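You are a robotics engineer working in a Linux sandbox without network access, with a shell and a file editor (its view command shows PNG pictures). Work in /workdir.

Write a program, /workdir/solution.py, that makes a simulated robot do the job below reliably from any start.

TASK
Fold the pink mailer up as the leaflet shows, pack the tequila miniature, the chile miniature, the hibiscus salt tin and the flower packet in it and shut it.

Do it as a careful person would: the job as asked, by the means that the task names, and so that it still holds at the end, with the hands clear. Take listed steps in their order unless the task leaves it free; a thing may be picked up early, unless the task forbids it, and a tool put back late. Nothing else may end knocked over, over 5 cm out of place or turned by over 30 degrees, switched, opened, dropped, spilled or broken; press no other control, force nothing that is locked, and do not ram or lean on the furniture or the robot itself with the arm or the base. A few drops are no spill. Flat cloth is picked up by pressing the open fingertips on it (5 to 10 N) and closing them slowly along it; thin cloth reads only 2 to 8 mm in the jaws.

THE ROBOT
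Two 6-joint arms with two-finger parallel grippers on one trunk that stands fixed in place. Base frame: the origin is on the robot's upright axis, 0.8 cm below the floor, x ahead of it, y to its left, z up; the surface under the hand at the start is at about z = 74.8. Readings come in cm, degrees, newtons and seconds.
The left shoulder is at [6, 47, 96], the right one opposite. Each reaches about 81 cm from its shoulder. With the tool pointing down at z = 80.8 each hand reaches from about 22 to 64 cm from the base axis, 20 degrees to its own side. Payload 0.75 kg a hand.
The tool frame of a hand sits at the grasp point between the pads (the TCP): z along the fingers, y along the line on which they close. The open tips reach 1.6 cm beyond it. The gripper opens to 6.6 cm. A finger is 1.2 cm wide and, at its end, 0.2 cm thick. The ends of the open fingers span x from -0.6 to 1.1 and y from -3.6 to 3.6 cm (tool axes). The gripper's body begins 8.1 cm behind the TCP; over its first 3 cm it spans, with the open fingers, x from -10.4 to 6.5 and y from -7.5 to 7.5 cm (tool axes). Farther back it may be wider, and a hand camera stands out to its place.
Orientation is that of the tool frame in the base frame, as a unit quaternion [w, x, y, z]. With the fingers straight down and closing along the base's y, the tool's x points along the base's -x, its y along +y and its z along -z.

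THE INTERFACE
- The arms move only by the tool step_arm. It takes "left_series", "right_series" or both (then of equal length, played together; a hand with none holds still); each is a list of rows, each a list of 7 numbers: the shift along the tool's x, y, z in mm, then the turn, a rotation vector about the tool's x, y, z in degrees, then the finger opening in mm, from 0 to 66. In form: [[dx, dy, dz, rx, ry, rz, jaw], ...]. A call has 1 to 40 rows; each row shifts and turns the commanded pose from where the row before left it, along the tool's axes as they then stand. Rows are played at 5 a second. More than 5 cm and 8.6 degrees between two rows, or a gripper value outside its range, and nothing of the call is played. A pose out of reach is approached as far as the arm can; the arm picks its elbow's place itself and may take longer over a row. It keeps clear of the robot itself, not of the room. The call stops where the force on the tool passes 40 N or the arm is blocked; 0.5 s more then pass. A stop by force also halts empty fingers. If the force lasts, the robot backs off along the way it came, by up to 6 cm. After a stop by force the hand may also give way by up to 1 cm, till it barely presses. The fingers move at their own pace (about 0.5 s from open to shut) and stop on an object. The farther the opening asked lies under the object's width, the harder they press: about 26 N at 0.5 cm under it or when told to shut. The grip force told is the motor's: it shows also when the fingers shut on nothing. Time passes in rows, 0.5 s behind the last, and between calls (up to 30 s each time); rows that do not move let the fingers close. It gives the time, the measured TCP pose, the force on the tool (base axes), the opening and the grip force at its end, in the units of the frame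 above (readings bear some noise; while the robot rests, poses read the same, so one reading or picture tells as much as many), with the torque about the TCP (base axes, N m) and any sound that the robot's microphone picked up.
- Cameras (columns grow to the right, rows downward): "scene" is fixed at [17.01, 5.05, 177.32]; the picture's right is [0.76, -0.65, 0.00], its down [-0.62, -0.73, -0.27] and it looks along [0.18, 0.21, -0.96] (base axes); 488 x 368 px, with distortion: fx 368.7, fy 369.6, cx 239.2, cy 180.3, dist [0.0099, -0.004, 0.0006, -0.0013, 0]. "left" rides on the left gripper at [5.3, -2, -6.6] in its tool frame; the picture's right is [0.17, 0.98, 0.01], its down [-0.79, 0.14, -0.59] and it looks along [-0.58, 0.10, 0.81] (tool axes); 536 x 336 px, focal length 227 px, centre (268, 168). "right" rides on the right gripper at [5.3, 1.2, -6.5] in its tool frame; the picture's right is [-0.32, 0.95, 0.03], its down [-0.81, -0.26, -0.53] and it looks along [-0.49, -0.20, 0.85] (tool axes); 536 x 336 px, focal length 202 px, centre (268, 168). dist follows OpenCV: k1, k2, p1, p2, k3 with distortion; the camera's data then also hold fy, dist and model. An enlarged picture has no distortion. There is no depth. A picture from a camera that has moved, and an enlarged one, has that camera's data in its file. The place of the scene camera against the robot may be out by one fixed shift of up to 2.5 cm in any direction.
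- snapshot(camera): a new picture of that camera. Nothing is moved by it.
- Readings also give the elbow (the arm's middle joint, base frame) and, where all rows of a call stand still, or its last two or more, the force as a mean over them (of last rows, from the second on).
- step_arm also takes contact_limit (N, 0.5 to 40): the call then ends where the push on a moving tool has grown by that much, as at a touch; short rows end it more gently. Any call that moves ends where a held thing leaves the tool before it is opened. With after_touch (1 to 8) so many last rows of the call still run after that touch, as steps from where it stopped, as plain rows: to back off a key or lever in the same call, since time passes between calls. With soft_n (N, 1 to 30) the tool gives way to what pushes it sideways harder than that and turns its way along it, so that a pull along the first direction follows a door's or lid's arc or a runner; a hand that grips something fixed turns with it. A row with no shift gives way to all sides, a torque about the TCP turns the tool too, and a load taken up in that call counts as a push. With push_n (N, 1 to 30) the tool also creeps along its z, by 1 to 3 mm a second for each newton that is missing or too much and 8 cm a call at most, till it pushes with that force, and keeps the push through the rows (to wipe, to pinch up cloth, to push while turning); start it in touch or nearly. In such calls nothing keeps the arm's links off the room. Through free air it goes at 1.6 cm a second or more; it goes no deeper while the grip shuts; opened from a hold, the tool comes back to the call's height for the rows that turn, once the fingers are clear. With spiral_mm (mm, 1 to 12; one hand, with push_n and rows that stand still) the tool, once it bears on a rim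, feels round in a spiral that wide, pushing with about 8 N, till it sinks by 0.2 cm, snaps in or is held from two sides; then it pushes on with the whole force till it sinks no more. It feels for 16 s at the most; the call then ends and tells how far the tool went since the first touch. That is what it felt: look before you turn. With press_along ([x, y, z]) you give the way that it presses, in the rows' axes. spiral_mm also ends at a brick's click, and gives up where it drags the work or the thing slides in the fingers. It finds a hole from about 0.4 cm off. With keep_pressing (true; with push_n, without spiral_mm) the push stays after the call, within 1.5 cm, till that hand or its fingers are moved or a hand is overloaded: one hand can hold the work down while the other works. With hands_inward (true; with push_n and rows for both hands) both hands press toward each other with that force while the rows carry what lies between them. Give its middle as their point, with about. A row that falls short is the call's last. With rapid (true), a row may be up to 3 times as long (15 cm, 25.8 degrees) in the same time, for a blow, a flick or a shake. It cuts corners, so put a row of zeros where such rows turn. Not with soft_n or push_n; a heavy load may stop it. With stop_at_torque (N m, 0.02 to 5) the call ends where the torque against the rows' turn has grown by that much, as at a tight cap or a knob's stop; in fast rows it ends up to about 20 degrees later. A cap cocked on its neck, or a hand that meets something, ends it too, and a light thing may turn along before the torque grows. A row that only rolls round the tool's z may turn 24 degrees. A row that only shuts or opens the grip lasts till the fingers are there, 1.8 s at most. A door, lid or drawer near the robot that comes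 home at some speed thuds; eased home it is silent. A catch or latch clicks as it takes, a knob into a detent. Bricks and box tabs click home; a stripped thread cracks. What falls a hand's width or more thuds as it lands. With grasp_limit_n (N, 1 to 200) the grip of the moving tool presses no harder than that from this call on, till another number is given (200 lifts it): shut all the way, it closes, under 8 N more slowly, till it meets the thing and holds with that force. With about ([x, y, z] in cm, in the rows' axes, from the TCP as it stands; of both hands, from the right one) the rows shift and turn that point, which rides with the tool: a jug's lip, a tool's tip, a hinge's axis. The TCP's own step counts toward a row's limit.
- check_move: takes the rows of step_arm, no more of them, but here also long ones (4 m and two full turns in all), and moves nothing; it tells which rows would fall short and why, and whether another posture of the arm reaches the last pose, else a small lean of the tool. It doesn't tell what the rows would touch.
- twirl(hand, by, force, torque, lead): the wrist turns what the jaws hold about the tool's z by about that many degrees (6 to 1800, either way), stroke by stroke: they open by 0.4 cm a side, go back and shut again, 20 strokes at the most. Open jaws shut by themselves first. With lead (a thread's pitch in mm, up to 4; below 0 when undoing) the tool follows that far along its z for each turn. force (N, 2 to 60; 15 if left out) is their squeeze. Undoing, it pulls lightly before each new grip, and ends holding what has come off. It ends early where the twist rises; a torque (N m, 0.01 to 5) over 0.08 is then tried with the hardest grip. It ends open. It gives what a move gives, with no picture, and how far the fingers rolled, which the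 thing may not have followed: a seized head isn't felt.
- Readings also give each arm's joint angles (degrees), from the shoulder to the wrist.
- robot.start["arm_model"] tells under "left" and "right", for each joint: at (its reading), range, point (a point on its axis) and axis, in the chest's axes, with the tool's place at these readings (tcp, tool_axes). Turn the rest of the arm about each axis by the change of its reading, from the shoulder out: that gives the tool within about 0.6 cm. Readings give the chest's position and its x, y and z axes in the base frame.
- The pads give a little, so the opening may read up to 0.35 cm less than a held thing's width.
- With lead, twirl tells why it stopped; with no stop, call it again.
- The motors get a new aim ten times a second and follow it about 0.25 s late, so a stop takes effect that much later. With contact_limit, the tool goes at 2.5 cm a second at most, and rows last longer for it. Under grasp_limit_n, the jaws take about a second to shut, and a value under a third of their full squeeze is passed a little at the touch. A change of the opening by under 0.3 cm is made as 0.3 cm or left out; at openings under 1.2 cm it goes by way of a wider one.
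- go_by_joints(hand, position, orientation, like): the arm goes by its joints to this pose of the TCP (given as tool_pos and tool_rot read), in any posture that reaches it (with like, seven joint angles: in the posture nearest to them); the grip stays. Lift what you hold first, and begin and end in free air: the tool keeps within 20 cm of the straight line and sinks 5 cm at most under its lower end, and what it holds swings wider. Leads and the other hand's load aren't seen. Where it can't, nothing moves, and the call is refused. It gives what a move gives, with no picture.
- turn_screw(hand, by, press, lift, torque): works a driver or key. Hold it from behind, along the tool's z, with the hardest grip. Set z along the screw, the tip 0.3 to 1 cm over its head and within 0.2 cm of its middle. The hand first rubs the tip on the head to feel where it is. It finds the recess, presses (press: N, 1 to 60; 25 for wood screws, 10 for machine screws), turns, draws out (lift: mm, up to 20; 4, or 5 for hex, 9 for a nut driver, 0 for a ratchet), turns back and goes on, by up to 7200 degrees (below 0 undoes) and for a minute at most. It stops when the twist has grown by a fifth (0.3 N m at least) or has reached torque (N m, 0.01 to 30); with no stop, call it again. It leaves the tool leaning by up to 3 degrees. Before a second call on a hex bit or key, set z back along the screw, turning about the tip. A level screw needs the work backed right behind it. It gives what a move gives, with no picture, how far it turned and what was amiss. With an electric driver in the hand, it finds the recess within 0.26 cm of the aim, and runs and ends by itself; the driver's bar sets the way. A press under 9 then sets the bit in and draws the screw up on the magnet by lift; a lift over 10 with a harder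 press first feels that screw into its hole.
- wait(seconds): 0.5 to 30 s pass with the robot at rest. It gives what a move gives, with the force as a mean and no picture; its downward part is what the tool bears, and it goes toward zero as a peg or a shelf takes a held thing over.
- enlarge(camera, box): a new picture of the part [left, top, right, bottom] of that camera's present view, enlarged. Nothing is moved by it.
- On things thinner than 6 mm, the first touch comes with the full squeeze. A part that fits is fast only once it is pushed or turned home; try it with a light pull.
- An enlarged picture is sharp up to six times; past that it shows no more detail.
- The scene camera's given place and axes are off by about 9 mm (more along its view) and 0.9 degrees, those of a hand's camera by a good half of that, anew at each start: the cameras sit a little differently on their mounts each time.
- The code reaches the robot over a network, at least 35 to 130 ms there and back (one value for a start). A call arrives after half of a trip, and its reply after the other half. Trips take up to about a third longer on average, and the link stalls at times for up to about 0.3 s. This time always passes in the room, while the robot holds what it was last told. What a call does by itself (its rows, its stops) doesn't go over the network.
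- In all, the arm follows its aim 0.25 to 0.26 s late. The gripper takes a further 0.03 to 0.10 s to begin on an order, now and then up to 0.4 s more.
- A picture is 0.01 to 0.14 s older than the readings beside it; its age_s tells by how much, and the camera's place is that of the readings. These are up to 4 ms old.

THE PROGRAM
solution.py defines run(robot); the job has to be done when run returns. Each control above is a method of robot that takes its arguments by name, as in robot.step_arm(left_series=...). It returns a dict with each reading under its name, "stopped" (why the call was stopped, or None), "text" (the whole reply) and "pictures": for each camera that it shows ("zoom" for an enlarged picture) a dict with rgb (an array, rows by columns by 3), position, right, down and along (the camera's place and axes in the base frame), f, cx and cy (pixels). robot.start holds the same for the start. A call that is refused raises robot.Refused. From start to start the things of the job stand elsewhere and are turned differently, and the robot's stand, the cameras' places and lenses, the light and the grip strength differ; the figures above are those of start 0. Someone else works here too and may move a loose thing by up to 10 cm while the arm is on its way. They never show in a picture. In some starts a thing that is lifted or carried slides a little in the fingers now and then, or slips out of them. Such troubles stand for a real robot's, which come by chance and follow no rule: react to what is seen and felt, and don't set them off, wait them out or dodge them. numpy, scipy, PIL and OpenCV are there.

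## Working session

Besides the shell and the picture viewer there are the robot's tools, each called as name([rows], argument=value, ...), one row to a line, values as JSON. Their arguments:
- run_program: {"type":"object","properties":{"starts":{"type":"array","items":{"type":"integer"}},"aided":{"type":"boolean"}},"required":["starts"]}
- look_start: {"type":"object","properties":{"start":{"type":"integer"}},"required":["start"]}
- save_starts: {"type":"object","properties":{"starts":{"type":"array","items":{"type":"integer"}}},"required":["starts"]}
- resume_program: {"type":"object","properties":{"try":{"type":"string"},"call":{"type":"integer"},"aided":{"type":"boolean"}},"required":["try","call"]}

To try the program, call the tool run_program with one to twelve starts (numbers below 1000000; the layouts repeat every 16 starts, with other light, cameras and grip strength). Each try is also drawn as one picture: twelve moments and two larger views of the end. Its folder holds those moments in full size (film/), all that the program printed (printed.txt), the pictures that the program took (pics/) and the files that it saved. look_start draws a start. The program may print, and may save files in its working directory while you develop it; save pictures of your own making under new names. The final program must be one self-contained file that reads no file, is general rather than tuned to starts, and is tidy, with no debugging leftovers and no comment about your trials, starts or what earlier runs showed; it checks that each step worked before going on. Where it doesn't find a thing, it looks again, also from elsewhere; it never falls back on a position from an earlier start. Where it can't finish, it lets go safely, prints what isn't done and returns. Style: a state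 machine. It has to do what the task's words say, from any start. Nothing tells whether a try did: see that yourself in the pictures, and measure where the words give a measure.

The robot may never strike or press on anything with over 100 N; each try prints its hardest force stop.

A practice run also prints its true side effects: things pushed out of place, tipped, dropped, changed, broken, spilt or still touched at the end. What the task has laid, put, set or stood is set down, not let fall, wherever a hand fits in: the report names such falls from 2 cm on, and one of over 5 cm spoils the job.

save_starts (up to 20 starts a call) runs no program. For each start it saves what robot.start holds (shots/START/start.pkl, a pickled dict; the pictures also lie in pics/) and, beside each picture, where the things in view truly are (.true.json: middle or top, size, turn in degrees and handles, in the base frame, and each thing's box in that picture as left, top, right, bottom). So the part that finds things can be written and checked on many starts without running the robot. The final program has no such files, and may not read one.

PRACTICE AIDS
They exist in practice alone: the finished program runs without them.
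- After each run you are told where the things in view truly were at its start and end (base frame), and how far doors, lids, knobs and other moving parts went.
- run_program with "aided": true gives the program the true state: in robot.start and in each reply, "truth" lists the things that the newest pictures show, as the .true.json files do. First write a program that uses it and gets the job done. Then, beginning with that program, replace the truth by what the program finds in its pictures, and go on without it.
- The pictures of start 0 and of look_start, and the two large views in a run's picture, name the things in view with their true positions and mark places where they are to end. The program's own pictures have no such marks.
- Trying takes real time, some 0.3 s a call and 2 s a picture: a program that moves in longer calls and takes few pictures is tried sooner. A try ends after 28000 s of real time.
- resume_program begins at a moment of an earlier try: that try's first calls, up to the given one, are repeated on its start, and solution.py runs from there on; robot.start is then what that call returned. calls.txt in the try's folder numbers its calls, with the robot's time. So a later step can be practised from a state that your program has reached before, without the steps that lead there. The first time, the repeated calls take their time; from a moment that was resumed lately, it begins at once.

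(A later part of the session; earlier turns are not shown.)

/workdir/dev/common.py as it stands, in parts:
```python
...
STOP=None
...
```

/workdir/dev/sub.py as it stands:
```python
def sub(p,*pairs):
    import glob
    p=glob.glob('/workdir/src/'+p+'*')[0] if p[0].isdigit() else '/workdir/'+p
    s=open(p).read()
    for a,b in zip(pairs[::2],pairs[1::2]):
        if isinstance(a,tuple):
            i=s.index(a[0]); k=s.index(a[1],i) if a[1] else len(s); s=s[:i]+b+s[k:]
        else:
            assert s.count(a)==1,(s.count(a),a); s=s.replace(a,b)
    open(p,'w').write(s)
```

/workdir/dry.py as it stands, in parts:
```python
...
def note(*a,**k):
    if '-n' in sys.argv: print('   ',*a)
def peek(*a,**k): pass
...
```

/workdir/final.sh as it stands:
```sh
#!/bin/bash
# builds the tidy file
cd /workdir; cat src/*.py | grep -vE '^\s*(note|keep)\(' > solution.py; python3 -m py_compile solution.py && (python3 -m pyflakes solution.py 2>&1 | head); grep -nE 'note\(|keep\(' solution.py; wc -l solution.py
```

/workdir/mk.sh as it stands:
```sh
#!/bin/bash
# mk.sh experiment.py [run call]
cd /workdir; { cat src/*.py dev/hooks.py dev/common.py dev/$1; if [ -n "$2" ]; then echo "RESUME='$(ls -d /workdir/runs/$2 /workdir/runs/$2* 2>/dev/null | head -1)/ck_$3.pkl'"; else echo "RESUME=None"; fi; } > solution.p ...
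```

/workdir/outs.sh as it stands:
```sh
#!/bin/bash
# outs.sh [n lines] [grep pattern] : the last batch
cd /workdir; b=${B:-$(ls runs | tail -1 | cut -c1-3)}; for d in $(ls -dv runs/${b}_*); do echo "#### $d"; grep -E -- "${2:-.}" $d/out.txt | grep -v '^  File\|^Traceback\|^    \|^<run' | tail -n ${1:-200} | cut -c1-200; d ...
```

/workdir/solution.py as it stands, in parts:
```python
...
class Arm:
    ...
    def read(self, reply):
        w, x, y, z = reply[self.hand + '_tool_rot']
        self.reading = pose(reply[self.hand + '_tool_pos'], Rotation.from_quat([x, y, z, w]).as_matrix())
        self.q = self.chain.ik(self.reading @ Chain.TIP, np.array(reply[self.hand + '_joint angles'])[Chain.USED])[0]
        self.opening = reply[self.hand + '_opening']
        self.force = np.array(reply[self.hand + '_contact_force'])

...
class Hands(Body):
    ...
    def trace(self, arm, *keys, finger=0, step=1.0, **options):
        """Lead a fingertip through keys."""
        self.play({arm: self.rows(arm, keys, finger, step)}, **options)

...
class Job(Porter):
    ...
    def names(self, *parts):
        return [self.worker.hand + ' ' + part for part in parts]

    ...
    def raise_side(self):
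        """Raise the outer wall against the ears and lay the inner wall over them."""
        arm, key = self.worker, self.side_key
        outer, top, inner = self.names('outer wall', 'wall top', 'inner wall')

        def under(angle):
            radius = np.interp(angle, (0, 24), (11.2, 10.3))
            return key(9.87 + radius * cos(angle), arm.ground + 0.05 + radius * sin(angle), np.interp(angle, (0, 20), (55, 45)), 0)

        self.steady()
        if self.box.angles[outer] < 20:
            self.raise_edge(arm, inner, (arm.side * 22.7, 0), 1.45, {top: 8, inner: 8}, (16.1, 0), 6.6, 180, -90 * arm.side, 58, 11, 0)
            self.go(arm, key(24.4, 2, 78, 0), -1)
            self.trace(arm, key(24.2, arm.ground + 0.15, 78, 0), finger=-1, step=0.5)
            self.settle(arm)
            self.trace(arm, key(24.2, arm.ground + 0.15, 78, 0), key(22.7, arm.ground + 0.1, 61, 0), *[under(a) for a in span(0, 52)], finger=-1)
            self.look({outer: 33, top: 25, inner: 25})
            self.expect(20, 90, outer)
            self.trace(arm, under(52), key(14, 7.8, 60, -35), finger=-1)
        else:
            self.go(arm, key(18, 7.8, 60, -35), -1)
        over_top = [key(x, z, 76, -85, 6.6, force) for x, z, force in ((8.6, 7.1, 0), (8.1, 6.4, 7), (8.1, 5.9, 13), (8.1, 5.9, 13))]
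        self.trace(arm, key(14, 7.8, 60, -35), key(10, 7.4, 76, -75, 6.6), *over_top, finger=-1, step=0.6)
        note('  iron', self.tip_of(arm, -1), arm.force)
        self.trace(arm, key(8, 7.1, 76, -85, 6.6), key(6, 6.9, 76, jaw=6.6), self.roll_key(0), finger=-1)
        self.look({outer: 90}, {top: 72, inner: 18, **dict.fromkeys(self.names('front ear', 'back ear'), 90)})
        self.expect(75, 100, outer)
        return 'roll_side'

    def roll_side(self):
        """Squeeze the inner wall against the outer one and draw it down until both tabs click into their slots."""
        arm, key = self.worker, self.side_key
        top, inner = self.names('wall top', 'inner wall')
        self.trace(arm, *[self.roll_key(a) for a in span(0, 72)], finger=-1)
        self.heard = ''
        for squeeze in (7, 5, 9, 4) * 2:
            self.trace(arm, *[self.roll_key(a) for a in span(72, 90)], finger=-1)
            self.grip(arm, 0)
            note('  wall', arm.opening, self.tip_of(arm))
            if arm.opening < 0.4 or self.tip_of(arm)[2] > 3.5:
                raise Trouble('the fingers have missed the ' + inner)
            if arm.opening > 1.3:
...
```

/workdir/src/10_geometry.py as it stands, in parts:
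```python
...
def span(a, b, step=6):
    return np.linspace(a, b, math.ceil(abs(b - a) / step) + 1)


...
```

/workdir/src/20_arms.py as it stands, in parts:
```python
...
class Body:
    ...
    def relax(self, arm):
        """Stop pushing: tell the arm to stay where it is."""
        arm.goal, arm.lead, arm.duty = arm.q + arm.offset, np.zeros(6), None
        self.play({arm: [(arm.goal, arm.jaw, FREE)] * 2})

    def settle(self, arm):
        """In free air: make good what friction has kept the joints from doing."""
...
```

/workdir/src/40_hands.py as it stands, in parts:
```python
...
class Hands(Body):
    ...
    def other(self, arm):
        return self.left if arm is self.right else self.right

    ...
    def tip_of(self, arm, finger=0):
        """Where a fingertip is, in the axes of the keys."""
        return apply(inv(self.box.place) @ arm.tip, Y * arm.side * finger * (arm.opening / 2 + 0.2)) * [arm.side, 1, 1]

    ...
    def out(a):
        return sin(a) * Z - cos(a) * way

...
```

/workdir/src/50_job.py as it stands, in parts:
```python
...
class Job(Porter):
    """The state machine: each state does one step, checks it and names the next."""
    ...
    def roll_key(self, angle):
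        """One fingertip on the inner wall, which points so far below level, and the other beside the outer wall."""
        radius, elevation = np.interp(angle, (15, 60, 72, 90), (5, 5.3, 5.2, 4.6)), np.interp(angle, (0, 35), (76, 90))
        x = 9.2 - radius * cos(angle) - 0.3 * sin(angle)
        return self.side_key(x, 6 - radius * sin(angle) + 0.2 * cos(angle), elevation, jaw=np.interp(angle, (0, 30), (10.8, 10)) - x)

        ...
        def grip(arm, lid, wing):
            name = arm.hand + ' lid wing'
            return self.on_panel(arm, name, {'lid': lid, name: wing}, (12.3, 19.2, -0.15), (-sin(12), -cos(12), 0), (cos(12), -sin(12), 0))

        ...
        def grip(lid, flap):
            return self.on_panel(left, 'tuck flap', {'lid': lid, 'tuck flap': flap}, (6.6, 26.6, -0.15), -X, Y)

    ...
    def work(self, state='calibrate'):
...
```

```bash
cd /workdir && python3 - <<'E'
exec(open('/workdir/dev/sub.py').read())
sub('50', "top, inner = self.names('wall top', 'inner wall')\n        self.trace(arm, *[self.roll_key", "outer, top, inner = self.names('outer wall', 'wall top', 'inner wall')\n        self.trace(arm, *[self.roll_key")
E
cat > dev/lint.py <<'E'
import symtable, builtins, sys, ast, re
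src=open(sys.argv[1]).read(); top=symtable.symtable(src,'s','exec'); G={s.get_name() for s in top.get_symbols() if s.is_assigned() or s.is_imported() or s.is_namespace()}
def walk(t):
    for s in t.get_symbols():
        if s.is_global() and s.is_referenced() and s.get_name() not in G and not hasattr(builtins,s.get_name()): print('undefined',s.get_name(),'in',t.get_name(),t.get_lineno())
    for c in t.get_children(): walk(c)
walk(top)
tree=ast.parse(src)
for f in ast.walk(tree):
    if isinstance(f,ast.FunctionDef):
        st={n.id for n in ast.walk(f) if isinstance(n,ast.Name) and isinstance(n.ctx,ast.Store)}|{a.arg for a in f.args.args}; ld={n.id for n in ast.walk(f) if isinstance(n,ast.Name) and isinstance(n.ctx,ast.Load)}
        for n in st-ld-{'_','self'}: print('unused',n,'in',f.name)
        if len(re.findall(r'\b'+f.name+r'\b',src))<2: print('unused function',f.name)
for g in G:
    if len(re.findall(r'\b'+g+r'\b',src))<2: print('unused global',g)
attrs={n.attr for n in ast.walk(tree) if isinstance(n,ast.Attribute) and isinstance(n.ctx,ast.Store)}|{f.name for f in ast.walk(tree) if isinstance(f,ast.FunctionDef)}|{n.id for c in ast.walk(tree) if isinstance(c,ast.ClassDef) for b in c.body if isinstance(b,ast.Assign) for n in b.targets}
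for n in ast.walk(tree):
    if isinstance(n,ast.Attribute) and isinstance(n.value,ast.Name) and n.value.id in('self','arm','item','view','box','left','right') and n.attr not in attrs: print('attribute',n.value.id,n.attr,n.lineno)
E
sed -i 's/(python3 -m pyflakes solution.py 2>&1 | head)/python3 dev\/lint.py solution.py/' final.sh; ./final.sh; B=084 ./outs.sh 12 'raise_edge: R|raise_side:|iron|wall [0-9]|tilt|heard' | cut -c1-150 | grep -v "wall 0.8" 
```

```text
unused ahead in visible_edges
unused function run
unused y in unload
unused global run
attribute box ravel 1304
2213 solution.py
#### runs/084_start200
[334] raise_edge: RWT=8 RIW=8 | [-0.2 -0.2 -0.6] 0.81 | err +0.01 +0.01 -0.2 RWT+6 RIW-6
[342] raise_side: ROW=34 RWT=22 RIW=25 | [-0.3  0.4  0.5] 0.79 | err -0.02 +0.01 +0.1 RWT+9 RIW-7
  iron [ 8.48 -0.9   5.67] [ 0.8 -0.3  9.4]
[348] raise_side: RFE=90 RBE=90 ROW=89 RWT=73 RIW=19 | [ 0.1 -0.1  0.1] 0.79 | err -0.01 +0.02 -0.1 
  wall 1.99 [ 9.2  -0.97  1.95]
  tilt 0.84 [ 9.81 -1.06  1.97]
   >> 354 heard: click, click
#### runs/084_start201
[311] raise_edge: RFE=85 RWT=8 RIW=9 | [-0.3  0.  -0.7] 0.73 | err -0.20 +0.12 -0.0 RWT+9 RIW-9
[320] raise_side: ROW=34 RWT=21 RIW=25 | [-0.2  0.3  0.2] 0.65 | err -0.22 +0.11 -0.1 RWT+11 RIW-13
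  iron [ 8.37 -1.42  5.47] [ 0.2 -0.4  7.2]
[326] raise_side: RFE=90 RBE=90 ROW=87 RWT=73 RIW=19 | [ 0.1 -0.1 -0.1] 0.73 | err -0.20 +0.09 -0.4 RIW-7
   >> 332 heard: click, click
#### runs/084_start202
[275] raise_edge: RWT=8 RIW=7 | [-0.2  0.  -0.3] 0.82 | err +0.02 -0.03 +0.2 RIW+5
[283] raise_side: ROW=32 RWT=23 RIW=22 | [-0.4  0.3  0.4] 0.77 | err -0.07 +0.00 +0.3 RWT-6 RIW+8
  iron [ 8.53 -0.96  5.94] [-1.  -4.5 13.1]
[289] raise_side: RFE=90 RBE=90 ROW=90 RWT=71 RIW=18 | [ 0.1  0.  -0.3] 0.76 | err -0.04 +0.02 +0.0 RWT-8 RIW+7
  wall 2.05 [ 9.48 -1.26  1.45]
   >> 294 heard: click, click
  tilt 0.85 [10.02 -1.49  1.54]
#### runs/084_start203
[332] raise_edge: RFE=88 RWT=7 RIW=8 | [-0.5  0.1 -0.7] 0.77 | err +0.01 +0.04 +0.2 RWT+8 RIW-8
[341] raise_side: ROW=34 RWT=20 RIW=26 | [-0.2  0.3  0.3] 0.75 | err -0.05 +0.08 -0.1 RWT+10 RIW-9
  iron [ 8.35 -1.36  5.41] [1.8 2.  8.1]
[347] raise_side: RFE=90 RBE=90 ROW=87 RWT=74 RIW=20 | [ 0.2 -0.1  0.2] 0.77 | err +0.03 +0.07 +0.1 
   >> 353 heard: click, click
#### runs/084_start204
[356] raise_edge: RWT=7 RIW=7 | [-0.5 -0.  -1.1] 0.73 | err +0.02 +0.08 -0.1 RWT+8 RIW-8
[365] raise_side: ROW=34 RWT=19 RIW=23 | [-0.3  0.2  0.3] 0.71 | err -0.06 +0.10 -0.2 RWT+9 RIW-9
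  iron [ 8.47 -1.07  5.71] [-1.  -2.7 10. ]
[371] raise_side: RFE=90 RBE=90 ROW=90 RWT=72 RIW=18 | [0.1 0.  0.1] 0.69 | err -0.04 +0.11 -0.1 
   >> 378 heard: click, click
#### runs/084_start205
[276] raise_edge: RWT=8 RIW=9 | [-0.4  0.  -0.9] 0.75 | err -0.05 -0.06 -0.0 RWT+6 RIW-6
[285] raise_side: ROW=27 RWT=25 RIW=29 | [-0.   0.1  0.1] 0.75 | err +0.02 -0.00 -0.2 RWT+8 RIW-10
  iron [ 8.4  -1.3   5.73] [ 0.9 -0.3 10. ]
[291] raise_side: RFE=89 RBE=90 ROW=90 RWT=73 RIW=19 | [-0.1  0.  -0.1] 0.75 | err -0.04 -0.01 -0.1 
   >> 297 heard: click, click
#### runs/084_start206
[293] raise_edge: RWT=7 RIW=7 | [-0.5  0.  -0.6] 0.70 | err +0.00 +0.03 +0.1 RWT-7 RIW+8
[302] raise_side: ROW=33 RWT=23 RIW=22 | [-0.3  0.4  0.3] 0.62 | err -0.16 +0.08 -0.3 RWT-11 RIW+12
  iron [ 8.73 -1.22  5.94] [ 0.2 -1.5 14.9]
[308] raise_side: RFE=90 RBE=90 ROW=91 RWT=72 RIW=18 | [ 0.1 -0.   0.3] 0.70 | err -0.10 +0.14 -0.0 RWT-11 RIW+11
  wall 1.81 [ 9.41 -1.    1.99]
   >> 313 heard: click, click
  tilt 0.84 [10.02 -1.12  2.04]
#### runs/084_start207
[311] raise_edge: RFE=89 RWT=8 RIW=8 | [-0.2 -0.2 -0.3] 0.72 | err -0.01 +0.10 +0.1 RWT+4 RIW-4
[317] raise_side: ROW=34 RWT=18 RIW=24 | [-0.3  0.3  0.2] 0.63 | err -0.05 +0.10 +0.0 RIW-3
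  iron [ 8.41 -0.98  5.81] [ 2.6  0.9 10. ]
[323] raise_side: RFE=90 RBE=90 ROW=90 RWT=72 RIW=18 | [ 0.  -0.1 -0.2] 0.68 | err -0.10 +0.12 -0.4 
   >> 336 heard: click, click
#### runs/084_start208
[345] raise_edge: RFE=87 RWT=9 RIW=6 | [-0.5 -0.1 -1.3] 0.76 | err -0.05 +0.09 -0.3 
[354] raise_side: ROW=38 RWT=20 RIW=23 | [-0.3  0.3  0.3] 0.59 | err -0.08 +0.10 -0.1 RWT-4 RIW+5
  iron [ 8.52 -1.1   5.7 ] [ 1.3 -1.  10.6]
[360] raise_side: RFE=90 RBE=90 ROW=91 RWT=72 RIW=18 | [ 0.2 -0.1  0.1] 0.70 | err -0.06 +0.10 -0.2 
  wall 1.79 [ 9.64 -1.26  1.46]
   >> 365 heard: click, click
  tilt 0.86 [10.02 -1.38  1.56]
#### runs/084_start209
[288] raise_edge: RFE=88 RWT=7 RIW=6 | [-0.5 -0.  -1.1] 0.77 | err -0.06 +0.05 -0.3 RWT+8 RIW-9
[297] raise_side: ROW=36 RWT=19 RIW=23 | [-0.3  0.2  0.3] 0.62 | err -0.13 +0.07 -0.2 RWT+9 RIW-10
  iron [ 8.39 -1.06  5.5 ] [ 1.  -0.5  9.6]
[303] raise_side: RFE=90 RBE=90 ROW=90 RWT=73 RIW=19 | [-0.   0.   0.1] 0.71 | err -0.17 +0.11 -0.1 
  wall 2.02 [ 9.14 -1.03  2.02]
  tilt 0.83 [ 9.76 -1.1   2.04]
   >> 309 heard: click, click
#### runs/084_start210
[332] raise_edge: RWT=7 RIW=13 | [-0.3 -0.1 -0.3] 0.70 | err -0.03 +0.16 +0.3 RWT+8 RIW-6
[341] raise_side: ROW=35 RWT=22 RIW=25 | [-0.2  0.2 -0.1] 0.64 | err +0.07 +0.15 +0.0 RWT+13 RIW-15
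  iron [ 8.3  -0.98  6.04] [ 1.4 -1.8 12.3]
[347] raise_side: RFE=90 RBE=90 ROW=91 RWT=72 RIW=18 | [-0.1 -0.   0.3] 0.57 | err -0.09 +0.20 +0.2 RWT+17 RIW-19
#### runs/084_start211
[301] raise_edge: RWT=7 RIW=8 | [-0.2 -0.  -0.4] 0.72 | err -0.01 -0.01 -0.2 RFE-10 RWT+8 RIW-8
[310] raise_side: ROW=35 RWT=18 RIW=25 | [-0.2  0.2  0.3] 0.72 | err -0.04 +0.01 +0.0 RFE-10 RWT+8 RIW-10
  iron [ 8.37 -1.28  5.86] [ 0.3 -4.  10.3]
[316] raise_side: RFE=90 RBE=90 ROW=90 RWT=72 RIW=18 | [ 0.  -0.  -0.1] 0.75 | err -0.05 +0.00 -0.1 
   >> 321 heard: click, click
15:14
```

```bash
cd /workdir && B=084 ./outs.sh 12 'TROUBLE|^cal' | cut -c1-200; cat sheet.py | head -40; sed -n 335,352p runs/084_start210/calls.txt | cut -c1-150
```

```text
#### runs/084_start200
cal [ 36.62  20.93  74.58  -0.    -0.   -95.19] [1.6 3.  1.8 1.2 2.1 2.5 3.1 2.  0.7 0.4 0.8 0.8 0.8 0.4 0.6 1.7 1.1 0.8]
TROUBLE clear the chile miniature is not where it was
#### runs/084_start201
cal [ 32.47  16.37  74.48   0.     0.   -38.97] [0.4 1.9 0.5 0.7 2.1 1.6 0.6 1.  0.6 1.  0.6 0.8 0.8 0.8 1.3]
#### runs/084_start202
cal [ 30.     8.2   74.91   0.     0.   -75.87] [  1.9   2.9   2.    2.1 327.8   4.1   1.5   2.6   1.    1.8   0.7   0.9   1.7   1.7   1.9   1.9   1.9]
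#### runs/084_start203
cal [ 30.39  18.9   74.76   0.     0.   -86.89] [0.8 3.2 1.6 1.  1.  1.  1.4 1.  1.4 1.1 1.  1.  0.6 1.1 1.3 0.8 1.5 1.8]
#### runs/084_start204
cal [  29.44   22.92   74.06   -0.     -0.   -100.96] [0.5 1.  1.4 2.1 1.3 0.9 2.3 0.9 1.7 2.9 0.7 2.1 3.8 1.6 1.6 2.6 1.4 1.4]
TROUBLE place stopped in row 8 (left hand): the force on the tool passed its limit at 40 N (the readings are from after the stop); the commanded pose is now the measured one
#### runs/084_start205
cal [47.8  13.54 73.45  0.    0.   38.79] [1.6 1.7 1.9 1.4 2.5 1.4 2.  1.8 2.  0.6 2.1 1.7 2.1 1.8 0.9 1.  1.2 1.1]
#### runs/084_start206
cal [ 34.93  19.52  74.24   0.     0.   -85.18] [1.6 1.  1.6 0.9 0.9 1.  2.  1.9 0.7 2.8 1.1 2.8 2.5 2.9 1.6 1.4 1.8 1.9]
#### runs/084_start207
cal [ 29.2   21.76  73.96  -0.    -0.   -90.33] [1.  1.3 1.5 2.1 1.9 0.7 1.2 1.8 1.9 2.7 1.2 0.7 1.  2.  1.3 0.8 1.2 0.8]
TROUBLE clear the flower packet is not where it was
TROUBLE clear the flower packet is not where it was
#### runs/084_start208
cal [42.12 23.46 74.88  0.    0.   86.34] [0.7 1.1 1.1 0.4 0.5 2.7 1.9 1.4 1.  2.3 1.8 1.4 1.6 2.2 1.1 0.7 1.  2.4]
#### runs/084_start209
cal [  30.89   24.19   75.25   -0.     -0.   -102.19] [3.1 2.4 2.5 2.5 2.  5.  1.6 2.  2.1 1.9 1.9 3.6 1.8 1.3 1.9 3.2 1. ]
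#### runs/084_start210
cal [ 33.32  10.77  75.14   0.     0.   -61.69] [  1.4   2.4   1.6   1.4   1.3   3.9   2.6   2.1   1.3   4.5   1.9   3.9   3.5   2.5   2.9   2.4   3.5 292.5]
#### runs/084_start211
cal [ 51.21  17.42  73.8    0.     0.   101.94] [0.9 1.9 0.9 1.9 1.4 1.8 1.7 1.6 0.8 0.9 1.8 1.1 2.  1.8 2.  1.5 2.1 1.7]
15:14
#!/usr/bin/env python3
# usage: sheet.py RUNDIR|last[-n] indices(a:b,c) cols width
import sys,glob,pickle,cv2,numpy as np
def rundir(a):
    if a.startswith('last'): return sorted(glob.glob('/workdir/runs/*'))[-1+int(a[4:] or 0)]
    return glob.glob(f'/workdir/runs/{int(a):03d}_*')[0]
if __name__=='__main__':
    d=rundir(sys.argv[1]); L=pickle.load(open(d+'/log.pkl','rb'))
    idx=[]
    for s in sys.argv[2].split(','):
        if ':' in s: idx+=list(range(len(L)))[slice(*[int(x) if x else None for x in s.split(':')])]
        elif s.lstrip('-').isdigit(): idx.append(int(s)%len(L))
        else: idx+=[i for i,e in enumerate(L) if s in e['tag']+' '+e['cam']]
    cols=int(sys.argv[3]); w=int(sys.argv[4]); h=int(w*.72)
    ims=[]
    for i in idx:
        im=L[i]['pic']['rgb'][...,::-1]; im=(255*(im/255.)**.75).astype(np.uint8)
        k=min(w/im.shape[1],h/im.shape[0]); im=cv2.resize(im,None,fx=k,fy=k,interpolation=cv2.INTER_AREA if k<1 else cv2.INTER_CUBIC)
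        o=np.zeros((h,w,3),np.uint8); o[:im.shape[0],:im.shape[1]]=im[:h,:w]
        cv2.putText(o,f"{i} {L[i]['cam'][0]} {L[i]['tag']}",(3,13),0,.45,(0,255,255),1); ims.append(o)
    while len(ims)%cols: ims.append(ims[0]*0)
    cv2.imwrite(sys.argv[5] if len(sys.argv)>5 else '/workdir/v/a.png',np.vstack([np.hstack(ims[r:r+cols]) for r in range(0,len(ims),cols)]))
    print(d,len(L))
335 573.3 s step_arm
336 574.1 s step_arm
337 574.9 s step_arm
338 580.2 s step_arm
339 580.3 s enlarge
340 580.4 s snapshot
341 580.4 s snapshot
342 587.0 s step_arm
343 591.2 s step_arm
344 593.2 s step_arm
345 593.2 s enlarge
346 593.3 s snapshot
347 593.4 s snapshot
348 598.7 s step_arm
349 600.5 s step_arm
350 602.0 s step_arm
351 603.1 s step_arm
352 604.1 s step_arm
```

```bash
cd /workdir && cat > dev/x33.py <<'E'
FIRST=None
def experiment(j,name):
    arm,key=j.worker,j.side_key
    def show(tag):
        peek(j,tag,('scene',arm.hand,j.other(arm).hand),at=(9,0,6),half=8); note('   tip',j.tip_of(arm,-1),arm.force)
    show('start')
    for x in (8.1,8.5,8.9):
        j.trace(arm,key(x-.1,7.4,76,-85,6.6),finger=-1)
        j.trace(arm,key(x,7.0,76,-85,6.6),finger=-1); j.settle(arm); show(f'over {x}')
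        for z,f in ((6.4,7),(5.9,13),(5.9,20)):
            j.trace(arm,key(x,z,76,-85,6.6,f),key(x,z,76,-85,6.6,f),finger=-1,step=.4); show(f'x{x} f{f}')
    j.trace(arm,key(8,7.4,76,-85,6.6),finger=-1); show('end')
E
./mk.sh x33.py 084_start210 347; grep -B12 -A12 TROUBLE runs/084_start204/out.txt | cut -c1-200
```

```text
[138] place:  | [0.3 0.1 0.2] 0.83 | err +0.03 -0.02 -0.0 
  tap 1.28 [-9.43  3.25  0.14]
[149] place:  | [0.2 0.1 0.2] 0.83 | err +0.02 -0.00 +0.0 
  tap 0.0 [-9.2   3.12 -0.1 ]
[158] haul:  | [-0.2 -0.2  0.2] 0.82 | err +0.05 +0.01 -0.1 
  hauled 0.0 [-9.22  3.08 -0.06]
[162] haul:  | [ 0.  -0.2  0. ] 0.82 | err +0.08 -0.05 -0.0 
  hauled 0.02 [-9.21  3.03 -0.07]
[166] haul:  | [-0.2 -0.1 -0.2] 0.80 | err +0.09 -0.09 -0.1 
  hauled 0.02 [-9.17  3.03 -0.03]
  hold 7 -4.5 [47.231070674860895, 42, 0] 5.1
   >> 175 stopped in row 8 (left hand): the force on the tool passed its limit at 40 N (the readings are from after the stop); the commanded pose is now the measured one
TROUBLE place stopped in row 8 (left hand): the force on the tool passed its limit at 40 N (the readings are from after the stop); the commanded pose is now the measured one
[182] recover:  | [ 0.2  0.1 -0.2] 0.77 | err +0.08 -0.12 +0.0 
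[186] recover:  | [-0.  -0.  -0.1] 0.82 | err +0.06 -0.15 -0.1 
=== lift_lid at call 188, 282s, cpu 26
[197] lift_lid:  | [0.  0.1 0. ] 0.79 | err +0.07 -0.11 -0.1 
  land [-0.24  0.12]
  land [-0.6   0.05]
  land [-0.7  -0.08]
  land [-0.71 -0.1 ]
  edge [-0.67 -0.12]
  edge [ 0.15 -0.09]
  seat [ 0.16 -0.09]
  up [3.53 9.82] -0.37
```

resume_program(try="084_start210", call=347, aided=true)

```text
start 210: the program ran to its end; ended at 618 s after 65 calls; force stops 0; side effects: kit box back is still touched; kit box left dust is still touched; kit box right inner is still touched; picture: runs/085_start210/film.png
truly, at the start (base frame, cm): pink mailer middle [33.3, 10.9, 75.0], turned -62.0 degrees; tequila miniature middle [39.2, 41.6, 75.7], turned 13.0 degrees; pink mailer inside top [33.7, 11.1, 75.1], turned -62.0 degrees; chile miniature middle [47.6, -13.5, 75.7], turned 60.0 degrees; hibiscus salt tin middle [55.8, 39.6, 75.8], turned -11.0 degrees; flower packet middle [30.3, -12.3, 75.8], turned -153.0 degrees; pink mailer right outer wall middle [39.5, -0.4, 75.0], turned to -0.0 degrees (shut 90.0, open 0.0); pink mailer right front ear middle [31.3, -3.9, 75.0], turned to -0.0 degrees (shut 90.0, open 0.0); pink mailer right wall top middle [41.1, -3.4, 75.0], turned to 0.0 degrees (shut 90.0, open 0.0); pink mailer right inner wall middle [42.7, -6.3, 75.0], turned to 0.0 degrees (shut 90.0, open 0.0); pink mailer front wall middle [25.5, 6.7, 75.0], turned to 0.0 degrees (shut 90.0, open 0.0); pink mailer right back ear middle [46.8, 4.5, 75.0], turned to 0.0 degrees (shut 90.0, open 0.0); pink mailer back wall middle [41.2, 15.2, 75.0], turned to -0.0 degrees (shut 90.0, open 0.0); pink mailer right lid wing middle [54.2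, 9.8, 75.0], turned to 0.0 degrees (shut 90.0, open 0.0); pink mailer lid middle [48.9, 19.4, 75.0], turned to -0.0 degrees (shut 90.0, open 0.0); pink mailer left outer wall middle [27.2, 22.3, 75.0], turned to -0.0 degrees (shut 90.0, open 0.0)
truly, at the end (base frame, cm): pink mailer middle [36.5, 8.8, 75.0], turned -87.0 degrees; tequila miniature middle [39.9, 45.9, 75.7], turned 74.0 degrees; pink mailer inside top [36.9, 8.8, 75.1], turned -87.0 degrees; chile miniature middle [48.6, -17.9, 75.7], turned 90.0 degrees; flower packet middle [23.5, -13.5, 75.8], turned 114.0 degrees; pink mailer right inner wall middle [37.0, -0.5, 82.0], turned to 46.1 degrees (shut 90.0, open 0.0); pink mailer right wall top middle [37.1, -3.5, 80.8], turned to 52.4 degrees (shut 90.0, open 0.0); pink mailer left back ear middle [42.0, 21.2, 77.9], turned to -5.1 degrees (shut 90.0, open 0.0); pink mailer right outer wall middle [37.0, -2.3, 77.8], turned to 64.5 degrees (shut 90.0, open 0.0); pink mailer right front ear middle [33.5, -0.9, 78.1], turned to 89.8 degrees (shut 90.0, open 0.0); pink mailer left lid wing middle [42.4, 20.0, 86.9], turned to -0.9 degrees (shut 90.0, open 0.0); pink mailer right back ear middle [40.2, -0.5, 77.9], turned to 90.6 degrees (shut 90.0, open 0.0); pink mailer right lid wing middle [43.4, -1.8, 86.9], turned to 0.0 degrees (shut 90.0, open 0.0); pink mailer back wall middle [42.3, 9.1, 78.1], turned to 91.3 degrees (shut 90.0, open 0.0); pink mailer left outer wall middle [35.9, 21.7, 75.0], turned to 0.1 degrees (shut 90.0, open 0.0); pink mailer lid middle [42.9, 9.1, 86.8], turned to -7.7 degrees (shut 90.0, open 0.0)
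truly, parts that move: pink mailer right outer wall turns from 90 (shut) to 0 (open) degrees: -0 at the start, -0 to 90.4 on the way, 64.5 at the end; pink mailer right front ear turns from 90 (shut) to 0 (open) degrees: -0 at the start, -18.2 to 151.1 on the way, 89.8 at the end; pink mailer right wall top turns from 90 (shut) to 0 (open) degrees: 0 at the start, -1 to 68.3 on the way, 52.4 at the end; pink mailer right inner wall turns from 90 (shut) to 0 (open) degrees: 0 at the start, 0 to 62.3 on the way, 46.1 at the end; pink mailer front wall turns from 90 (shut) to 0 (open) degrees: 0 at the start, 0 to 144.3 on the way, 86.4 at the end; pink mailer right back ear turns from 90 (shut) to 0 (open) degrees: 0 at the start, -16.5 to 151.4 on the way, 90.6 at the end; pink mailer back wall turns from 90 (shut) to 0 (open) degrees: -0 at the start, -0.1 to 143.4 on the way, 91.3 at the end; pink mailer right lid wing turns from 90 (shut) to 0 (open) degrees: 0 at the start, 0 to 0 on the way, 0 at the end
```

```bash
cd /workdir && sed -E 's/l \[[^]]*\] e\[[^]]*\]//; s/(BW|FW|L[A-Z]+|TF|R[BF]E)=-?[0-9]+ //g' runs/085_start210/out.txt | cut -c1-200; python3 sheet.py last 0:3,9:12,12:15 3 520
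```

```text
[350 593s] start:  r [ 7.8 -1.2  5.5] e[0.1 0.3 0.2] | RIW=38 ROW=90 RWT=55 | [36.7, 9.0, 75.0] -87.0 0
   tip [ 4.44 -1.19  6.39] [ -5.6 -10.5   2.8]
[358 598s] over 8.1:  r [11.5 -1.8  6.1] e[ 0. -0. -0.] | RIW=46 ROW=58 RWT=64 | [36.5, 8.8, 75.0] -87.0 0
   tip [ 8.13 -1.49  6.97] [ 3.8  4.2 -1.6]
[362 599s] x8.1 f7:  r [11.5 -1.8  5.5] e[-0. -0. -0.] | RIW=48 ROW=58 RWT=68 | [36.5, 8.8, 75.0] -87.0 0
   tip [ 8.07 -1.48  6.39] [0.3 0.8 8.2]
[366 601s] x8.1 f13:  r [11.3 -1.8  5.4] e[-0.2  0.   0.4] | RIW=57 ROW=60 RWT=60 | [36.5, 8.8, 75.0] -87.0 0
   tip [ 7.92 -1.47  6.3 ] [-0.6 -1.  16. ]
[370 602s] x8.1 f20:  r [11.3 -1.8  5.3] e[-0.2  0.   0.3] | RIW=62 ROW=60 RWT=55 | [36.5, 8.8, 75.0] -87.0 0
   tip [ 7.88 -1.46  6.22] [ 0.5  1.7 19.7]
[377 605s] over 8.5:  r [11.9 -1.7  6.1] e[ 0.   0.1 -0. ] | RIW=51 ROW=56 RWT=60 | [36.5, 8.8, 75.0] -87.0 0
   tip [ 8.5  -1.41  6.96] [ 5.4  7.7 -2.6]
[381 606s] x8.5 f7:  r [11.9 -1.8  5.5] e[ 0.  0. -0.] | RIW=54 ROW=54 RWT=64 | [36.5, 8.8, 75.0] -87.0 0
   tip [ 8.52 -1.44  6.37] [-0.8  1.5  7.9]
[385 608s] x8.5 f13:  r [11.8 -1.8  5.4] e[-0.1  0.1  0.4] | RIW=59 ROW=56 RWT=59 | [36.5, 8.8, 75.0] -87.0 0
   tip [ 8.39 -1.44  6.32] [-1.2 -1.5 16.3]
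[389 609s] x8.5 f20:  r [11.7 -1.7  5.4] e[-0.1  0.1  0.4] | RIW=61 ROW=56 RWT=57 | [36.5, 8.8, 75.0] -87.0 0
   tip [ 8.36 -1.43  6.29] [-2.6 -1.6 19.8]
[396 612s] over 8.9:  r [12.2 -1.7  6.2] e[-0.1  0.1  0.1] | RIW=52 ROW=54 RWT=59 | [36.5, 8.8, 75.0] -87.0 0
   tip [ 8.79 -1.42  7.07] [4.2 4.2 2.2]
[400 614s] x8.9 f7:  r [12.3 -1.8  5.5] e[ 0.  0. -0.] | RIW=56 ROW=52 RWT=63 | [36.5, 8.8, 75.0] -87.0 0
   tip [ 8.9  -1.45  6.37] [0.9 1.2 9.2]
[404 615s] x8.9 f13:  r [12.2 -1.7  5.5] e[-0.1  0.1  0.4] | RIW=58 ROW=53 RWT=60 | [36.5, 8.8, 75.0] -87.0 0
   tip [ 8.81 -1.42  6.34] [-1.  -3.6 17.3]
[408 616s] x8.9 f20:  r [12.1 -1.7  5.4] e[-0.1  0.1  0.4] | RIW=61 ROW=54 RWT=58 | [36.5, 8.8, 75.0] -87.0 0
   tip [ 8.76 -1.41  6.32] [-2.9 -3.1 22.1]
[412 618s] end:  r [11.2 -1.7  6.8] e[-0.2  0.1  0.3] | RIW=46 ROW=64 RWT=52 | [36.5, 8.8, 75.0] -87.0 0
   tip [ 7.84 -1.39  7.71] [-2.6 -3.7 -3. ]
/workdir/runs/085_start210 42
```

View /workdir/v/a.png

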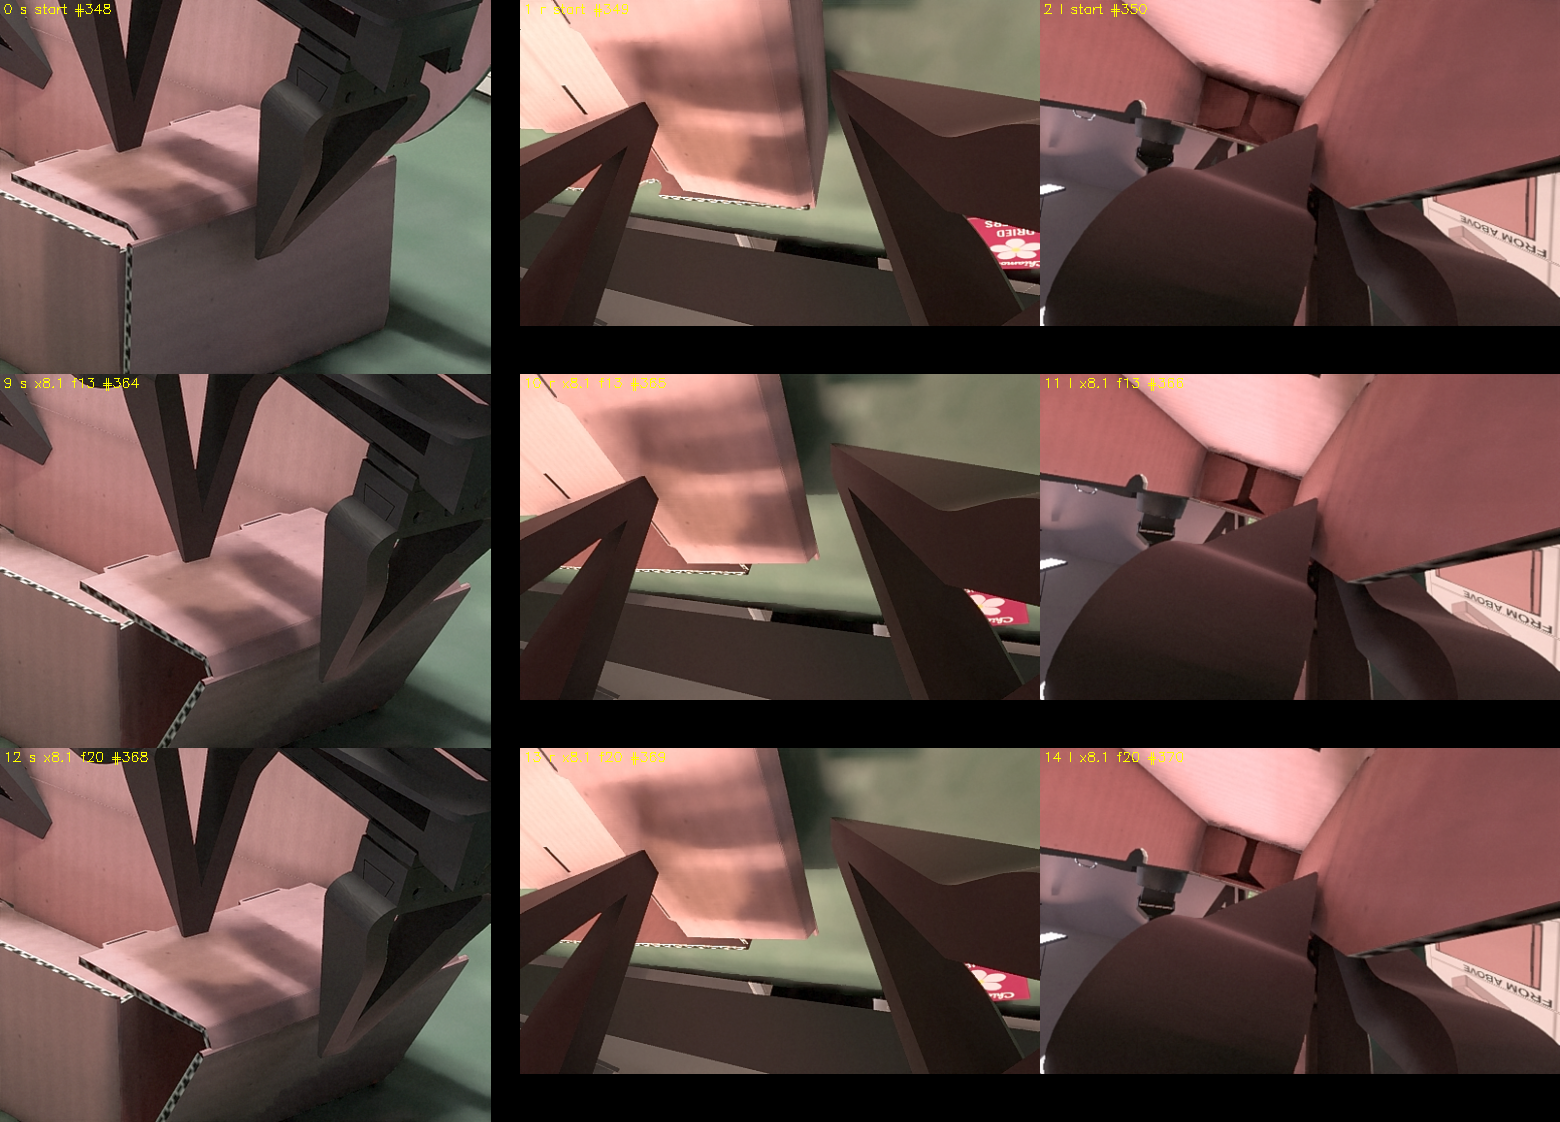

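```bash
cd /workdir && cat > dev/x33.py <<'E'
FIRST=None; STOP='roll_side'
_trace=Job.trace
def trace(j,arm,*keys,**k):
    if len(keys)>4 and keys[0][0]==14 and keys[0][2]==7.8:
        keys=np.array(keys); keys=np.vstack([np.linspace(keys[0],keys[1],4)[:-1],np.linspace(keys[1],keys[2],3)[:-1],keys[2:]])
        for a,b in zip(keys,keys[1:]):
            _trace(j,arm,a,b,**k); peek(j,f'{b[0]:.1f} {b[2]:.1f} {b[9]}',('scene',),at=(9,0,6),half=8); note('   tip',j.tip_of(arm,-1),arm.force)
    else: _trace(j,arm,*keys,**k)
Job.trace=trace
def experiment(j,name): j.work(name)
E
./mk.sh x33.py 084_start210 317
```

```text
(no output)
```

resume_program(try="084_start210", call=317, aided=true)

```text
start 210: the program ran to its end; ended at 597 s after 44 calls; force stops 0; side effects: kit box back is still touched; kit box left dust is still touched; kit box right inner is still touched; picture: runs/086_start210/film.png
truly, at the start (base frame, cm): pink mailer middle [33.3, 10.9, 75.0], turned -62.0 degrees; tequila miniature middle [39.2, 41.6, 75.7], turned 13.0 degrees; pink mailer inside top [33.7, 11.1, 75.1], turned -62.0 degrees; chile miniature middle [47.6, -13.5, 75.7], turned 60.0 degrees; hibiscus salt tin middle [55.8, 39.6, 75.8], turned -11.0 degrees; flower packet middle [30.3, -12.3, 75.8], turned -153.0 degrees; pink mailer right outer wall middle [39.5, -0.4, 75.0], turned to -0.0 degrees (shut 90.0, open 0.0); pink mailer right front ear middle [31.3, -3.9, 75.0], turned to -0.0 degrees (shut 90.0, open 0.0); pink mailer right wall top middle [41.1, -3.4, 75.0], turned to 0.0 degrees (shut 90.0, open 0.0); pink mailer right inner wall middle [42.7, -6.3, 75.0], turned to 0.0 degrees (shut 90.0, open 0.0); pink mailer front wall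 middle [25.5, 6.7, 75.0], turned to 0.0 degrees (shut 90.0, open 0.0); pink mailer right back ear middle [46.8, 4.5, 75.0], turned to 0.0 degrees (shut 90.0, open 0.0); pink mailer back wall middle [41.2, 15.2, 75.0], turned to -0.0 degrees (shut 90.0, open 0.0); pink mailer right lid wing middle [54.2, 9.8, 75.0], turned to 0.0 degrees (shut 90.0, open 0.0); pink mailer lid middle [48.9, 19.4, 75.0], turned to -0.0 degrees (shut 90.0, open 0.0); pink mailer left outer wall middle [27.2, 22.3, 75.0], turned to -0.0 degrees (shut 90.0, open 0.0)
truly, at the end (base frame, cm): pink mailer middle [36.6, 8.9, 75.0], turned -87.0 degrees; tequila miniature middle [39.9, 45.9, 75.7], turned 74.0 degrees; pink mailer inside top [37.0, 8.9, 75.2], turned -87.0 degrees; chile miniature middle [48.6, -17.9, 75.7], turned 90.0 degrees; hibiscus salt tin middle [55.8, 39.6, 75.8], turned -11.0 degrees; flower packet middle [23.5, -13.5, 75.8], turned 114.0 degrees; pink mailer right inner wall middle [36.9, 2.6, 81.2], turned to 44.2 degrees (shut 90.0, open 0.0); pink mailer right wall top middle [37.0, -0.6, 81.3], turned to 50.8 degrees (shut 90.0, open 0.0); pink mailer left back ear middle [42.1, 21.3, 77.9], turned to -5.0 degrees (shut 90.0, open 0.0); pink mailer right outer wall middle [37.0, -0.9, 78.1], turned to 90.4 degrees (shut 90.0, open 0.0); pink mailer right front ear middle [33.5, -0.8, 78.1], turned to 89.9 degrees (shut 90.0, open 0.0); pink mailer right back ear middle [40.2, -0.4, 77.9], turned to 90.0 degrees (shut 90.0, open 0.0); pink mailer left lid wing middle [42.5, 20.1, 86.9], turned to -0.8 degrees (shut 90.0, open 0.0); pink mailer back wall middle [42.4, 9.2, 78.1], turned to 91.3 degrees (shut 90.0, open 0.0); pink mailer left outer wall middle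 [36.0, 21.8, 75.0], turned to 0.1 degrees (shut 90.0, open 0.0); pink mailer right lid wing middle [43.5, -1.8, 86.9], turned to 0.0 degrees (shut 90.0, open 0.0)
truly, parts that move: pink mailer right outer wall turns from 90 (shut) to 0 (open) degrees: -0 at the start, -0 to 90.5 on the way, 90.4 at the end; pink mailer right front ear turns from 90 (shut) to 0 (open) degrees: -0 at the start, -18.2 to 151.1 on the way, 89.9 at the end; pink mailer right wall top turns from 90 (shut) to 0 (open) degrees: 0 at the start, -0.9 to 71.6 on the way, 50.8 at the end; pink mailer right inner wall turns from 90 (shut) to 0 (open) degrees: 0 at the start, 0 to 64.9 on the way, 44.2 at the end; pink mailer front wall turns from 90 (shut) to 0 (open) degrees: 0 at the start, 0 to 144.3 on the way, 86.4 at the end; pink mailer right back ear turns from 90 (shut) to 0 (open) degrees: 0 at the start, -16.5 to 151.4 on the way, 90 at the end; pink mailer back wall turns from 90 (shut) to 0 (open) degrees: -0 at the start, -0.1 to 143.4 on the way, 91.3 at the end; pink mailer right lid wing turns from 90 (shut) to 0 (open) degrees: 0 at the start, 0 to 0 on the way, 0 at the end
```

```bash
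cd /workdir && sed -E 's/l \[[^]]*\] e\[[^]]*\]//; s/(BW|FW|L[A-Z]+|TF|R[BF]E)=-?[0-9]+ //g' runs/086_start210/out.txt | cut -c1-200 | grep -v '^  File\|^Trace\|^    '; python3 sheet.py last 6:17 4 400
```

```text
  land [-0.3  -0.21]
  edge [-0.13 -0.21]
  seat [-0.12 -0.21]
  up [3.63 5.08] -0.71
[331] raise_edge: RWT=7 RIW=12 | [-0.3 -0.1 -0.5] 0.70 | err -0.05 +0.17 +0.1 RWT+8 RIW-7
[340] raise_side: ROW=35 RWT=22 RIW=25 | [-0.2  0.3  0.1] 0.64 | err +0.08 +0.15 +0.1 RWT+12 RIW-15
[343 586s] 12.7 7.7 0.0:  r [13.7 -1.9  7.3] e[0.1 0.5 0.1] | RIW=28 ROW=67 RWT=6 | [36.7, 9.1, 75.0] -87.0 0
   tip [12.83 -1.04  7.73] [-4.7 -7.3  2.2]
[345 587s] 11.3 7.5 0.0:  r [13.5 -2.2  7. ] e[0.1 0.5 0.1] | RIW=27 ROW=78 RWT=5 | [36.7, 9.1, 75.0] -87.0 0
   tip [11.5  -0.99  7.65] [-5.6 -8.9  1.4]
[347 589s] 10.0 7.4 0.0:  r [13.4 -1.9  6.7] e[0.1 0.5 0.1] | RIW=25 ROW=88 RWT=4 | [36.7, 9.1, 75.0] -87.0 0
   tip [10.16 -0.93  7.56] [-4.9 -8.7  2.6]
[349 590s] 9.3 7.2 0.0:  r [13.  -1.6  6.6] e[0.3 0.5 0.2] | RIW=28 ROW=90 RWT=8 | [36.7, 9.1, 75.0] -87.0 0
   tip [ 9.67 -0.95  7.46] [-5.4 -9.6  3.6]
[351 591s] 8.6 7.1 0.0:  r [12.5 -1.3  6.4] e[0.5 0.5 0.1] | RIW=37 ROW=90 RWT=21 | [36.7, 9.1, 75.0] -87.0 0
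   tip [ 9.19 -0.93  7.2 ] [ -8.3 -14.1   4.8]
[353 593s] 8.1 6.4 -7.0:  r [11.9 -1.2  5.6] e[0.4 0.6 0.1] | RIW=36 ROW=90 RWT=63 | [36.7, 9.1, 75.0] -87.0 0
   tip [ 8.5  -0.91  6.46] [-5.8 -9.3  8.3]
[355 594s] 8.1 5.9 -13.0:  r [11.6 -1.2  5.2] e[0.2 0.6 0.1] | RIW=54 ROW=90 RWT=66 | [36.7, 9.1, 75.0] -87.0 0
   tip [ 8.26 -0.88  6.02] [ 0.2 -1.5 12.4]
[357 595s] 8.1 5.9 -13.0:  r [11.7 -1.5  4.5] e[ 0.2  0.3 -0.6] | RIW=65 ROW=86 RWT=72 | [36.6, 9.0, 75.0] -87.0 0
   tip [ 8.32 -1.16  5.28] [0.5 0.  6.6]
  iron [ 8.32 -1.16  5.28] [0.5 0.  6.6]
[361] raise_side: ROW=91 RWT=73 RIW=19 | [ 0.1 -0.2  0.4] 0.56 | err -0.08 +0.18 +0.3 RWT+23 RIW-25
=== roll_side at call 361, 597s, cpu 10
SystemError: stop

/workdir/runs/086_start210 17
```

View /workdir/v/a.png

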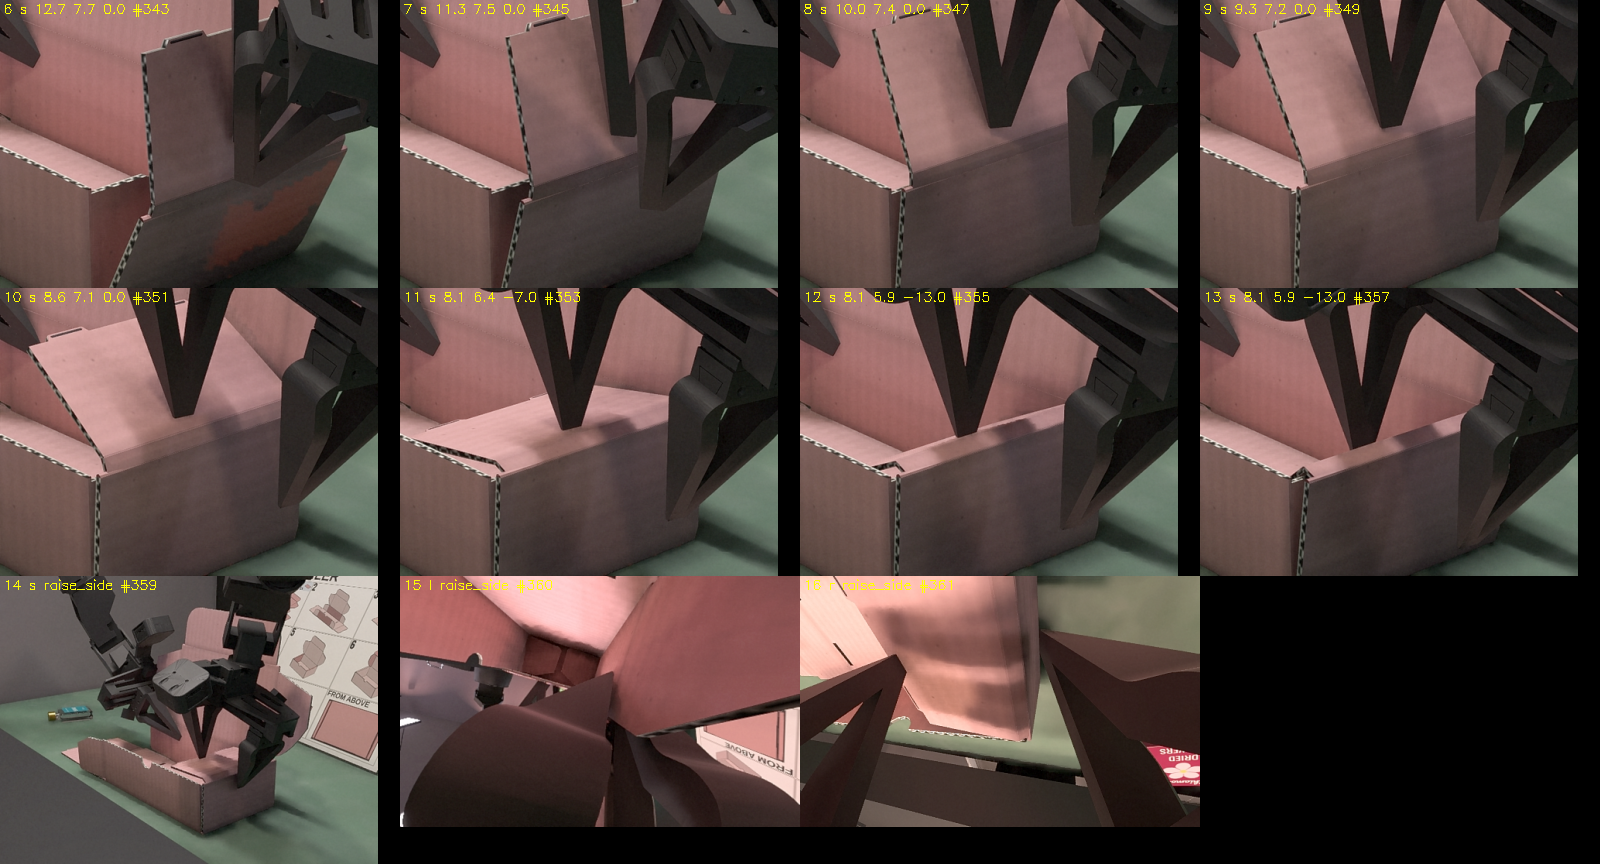

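```bash
cd /workdir && cat > dev/x33.py <<'E'
FIRST=None
def experiment(j,name):
    arm,key=j.worker,j.side_key
    def show(tag):
        peek(j,tag,('scene',arm.hand),at=(9,0,6),half=8); note('   tip',j.tip_of(arm),arm.opening,arm.force)
    j.trace(arm, *[j.roll_key(a) for a in span(0, 72)], finger=-1); show('rolled')
    for squeeze in (7,12,16):
        j.trace(arm, *[j.roll_key(a) for a in span(72, 90)], finger=-1)
        j.grip(arm,0,grasp_limit_n=squeeze); j.grip(arm,0); show(f'shut {squeeze}')
        j.trace(arm, key(9.6, 1.3, force=squeeze), key(9.6, 0.8, force=7 + 1.2*squeeze), step=0.1); show(f'drag {squeeze}')
        j.relax(arm); j.grip(arm, 2.6, grasp_limit_n=200); show('open')
E
./mk.sh x33.py 084_start210 347; cat > so.sh <<'E'
#!/bin/bash
cd /workdir; sed -E 's/[lr] \[[^]]*\] e\[[^]]*\]//g; s/\b(BW|FW|LID|TF|[LR]LW|[LR][BF]E)=-?[0-9]+ //g' runs/$(ls runs | tail -1)/out.txt | cut -c1-170 | grep -v '^  File\|^Trace\|^    '
E
chmod +x so.sh
```

```text
(no output)
```

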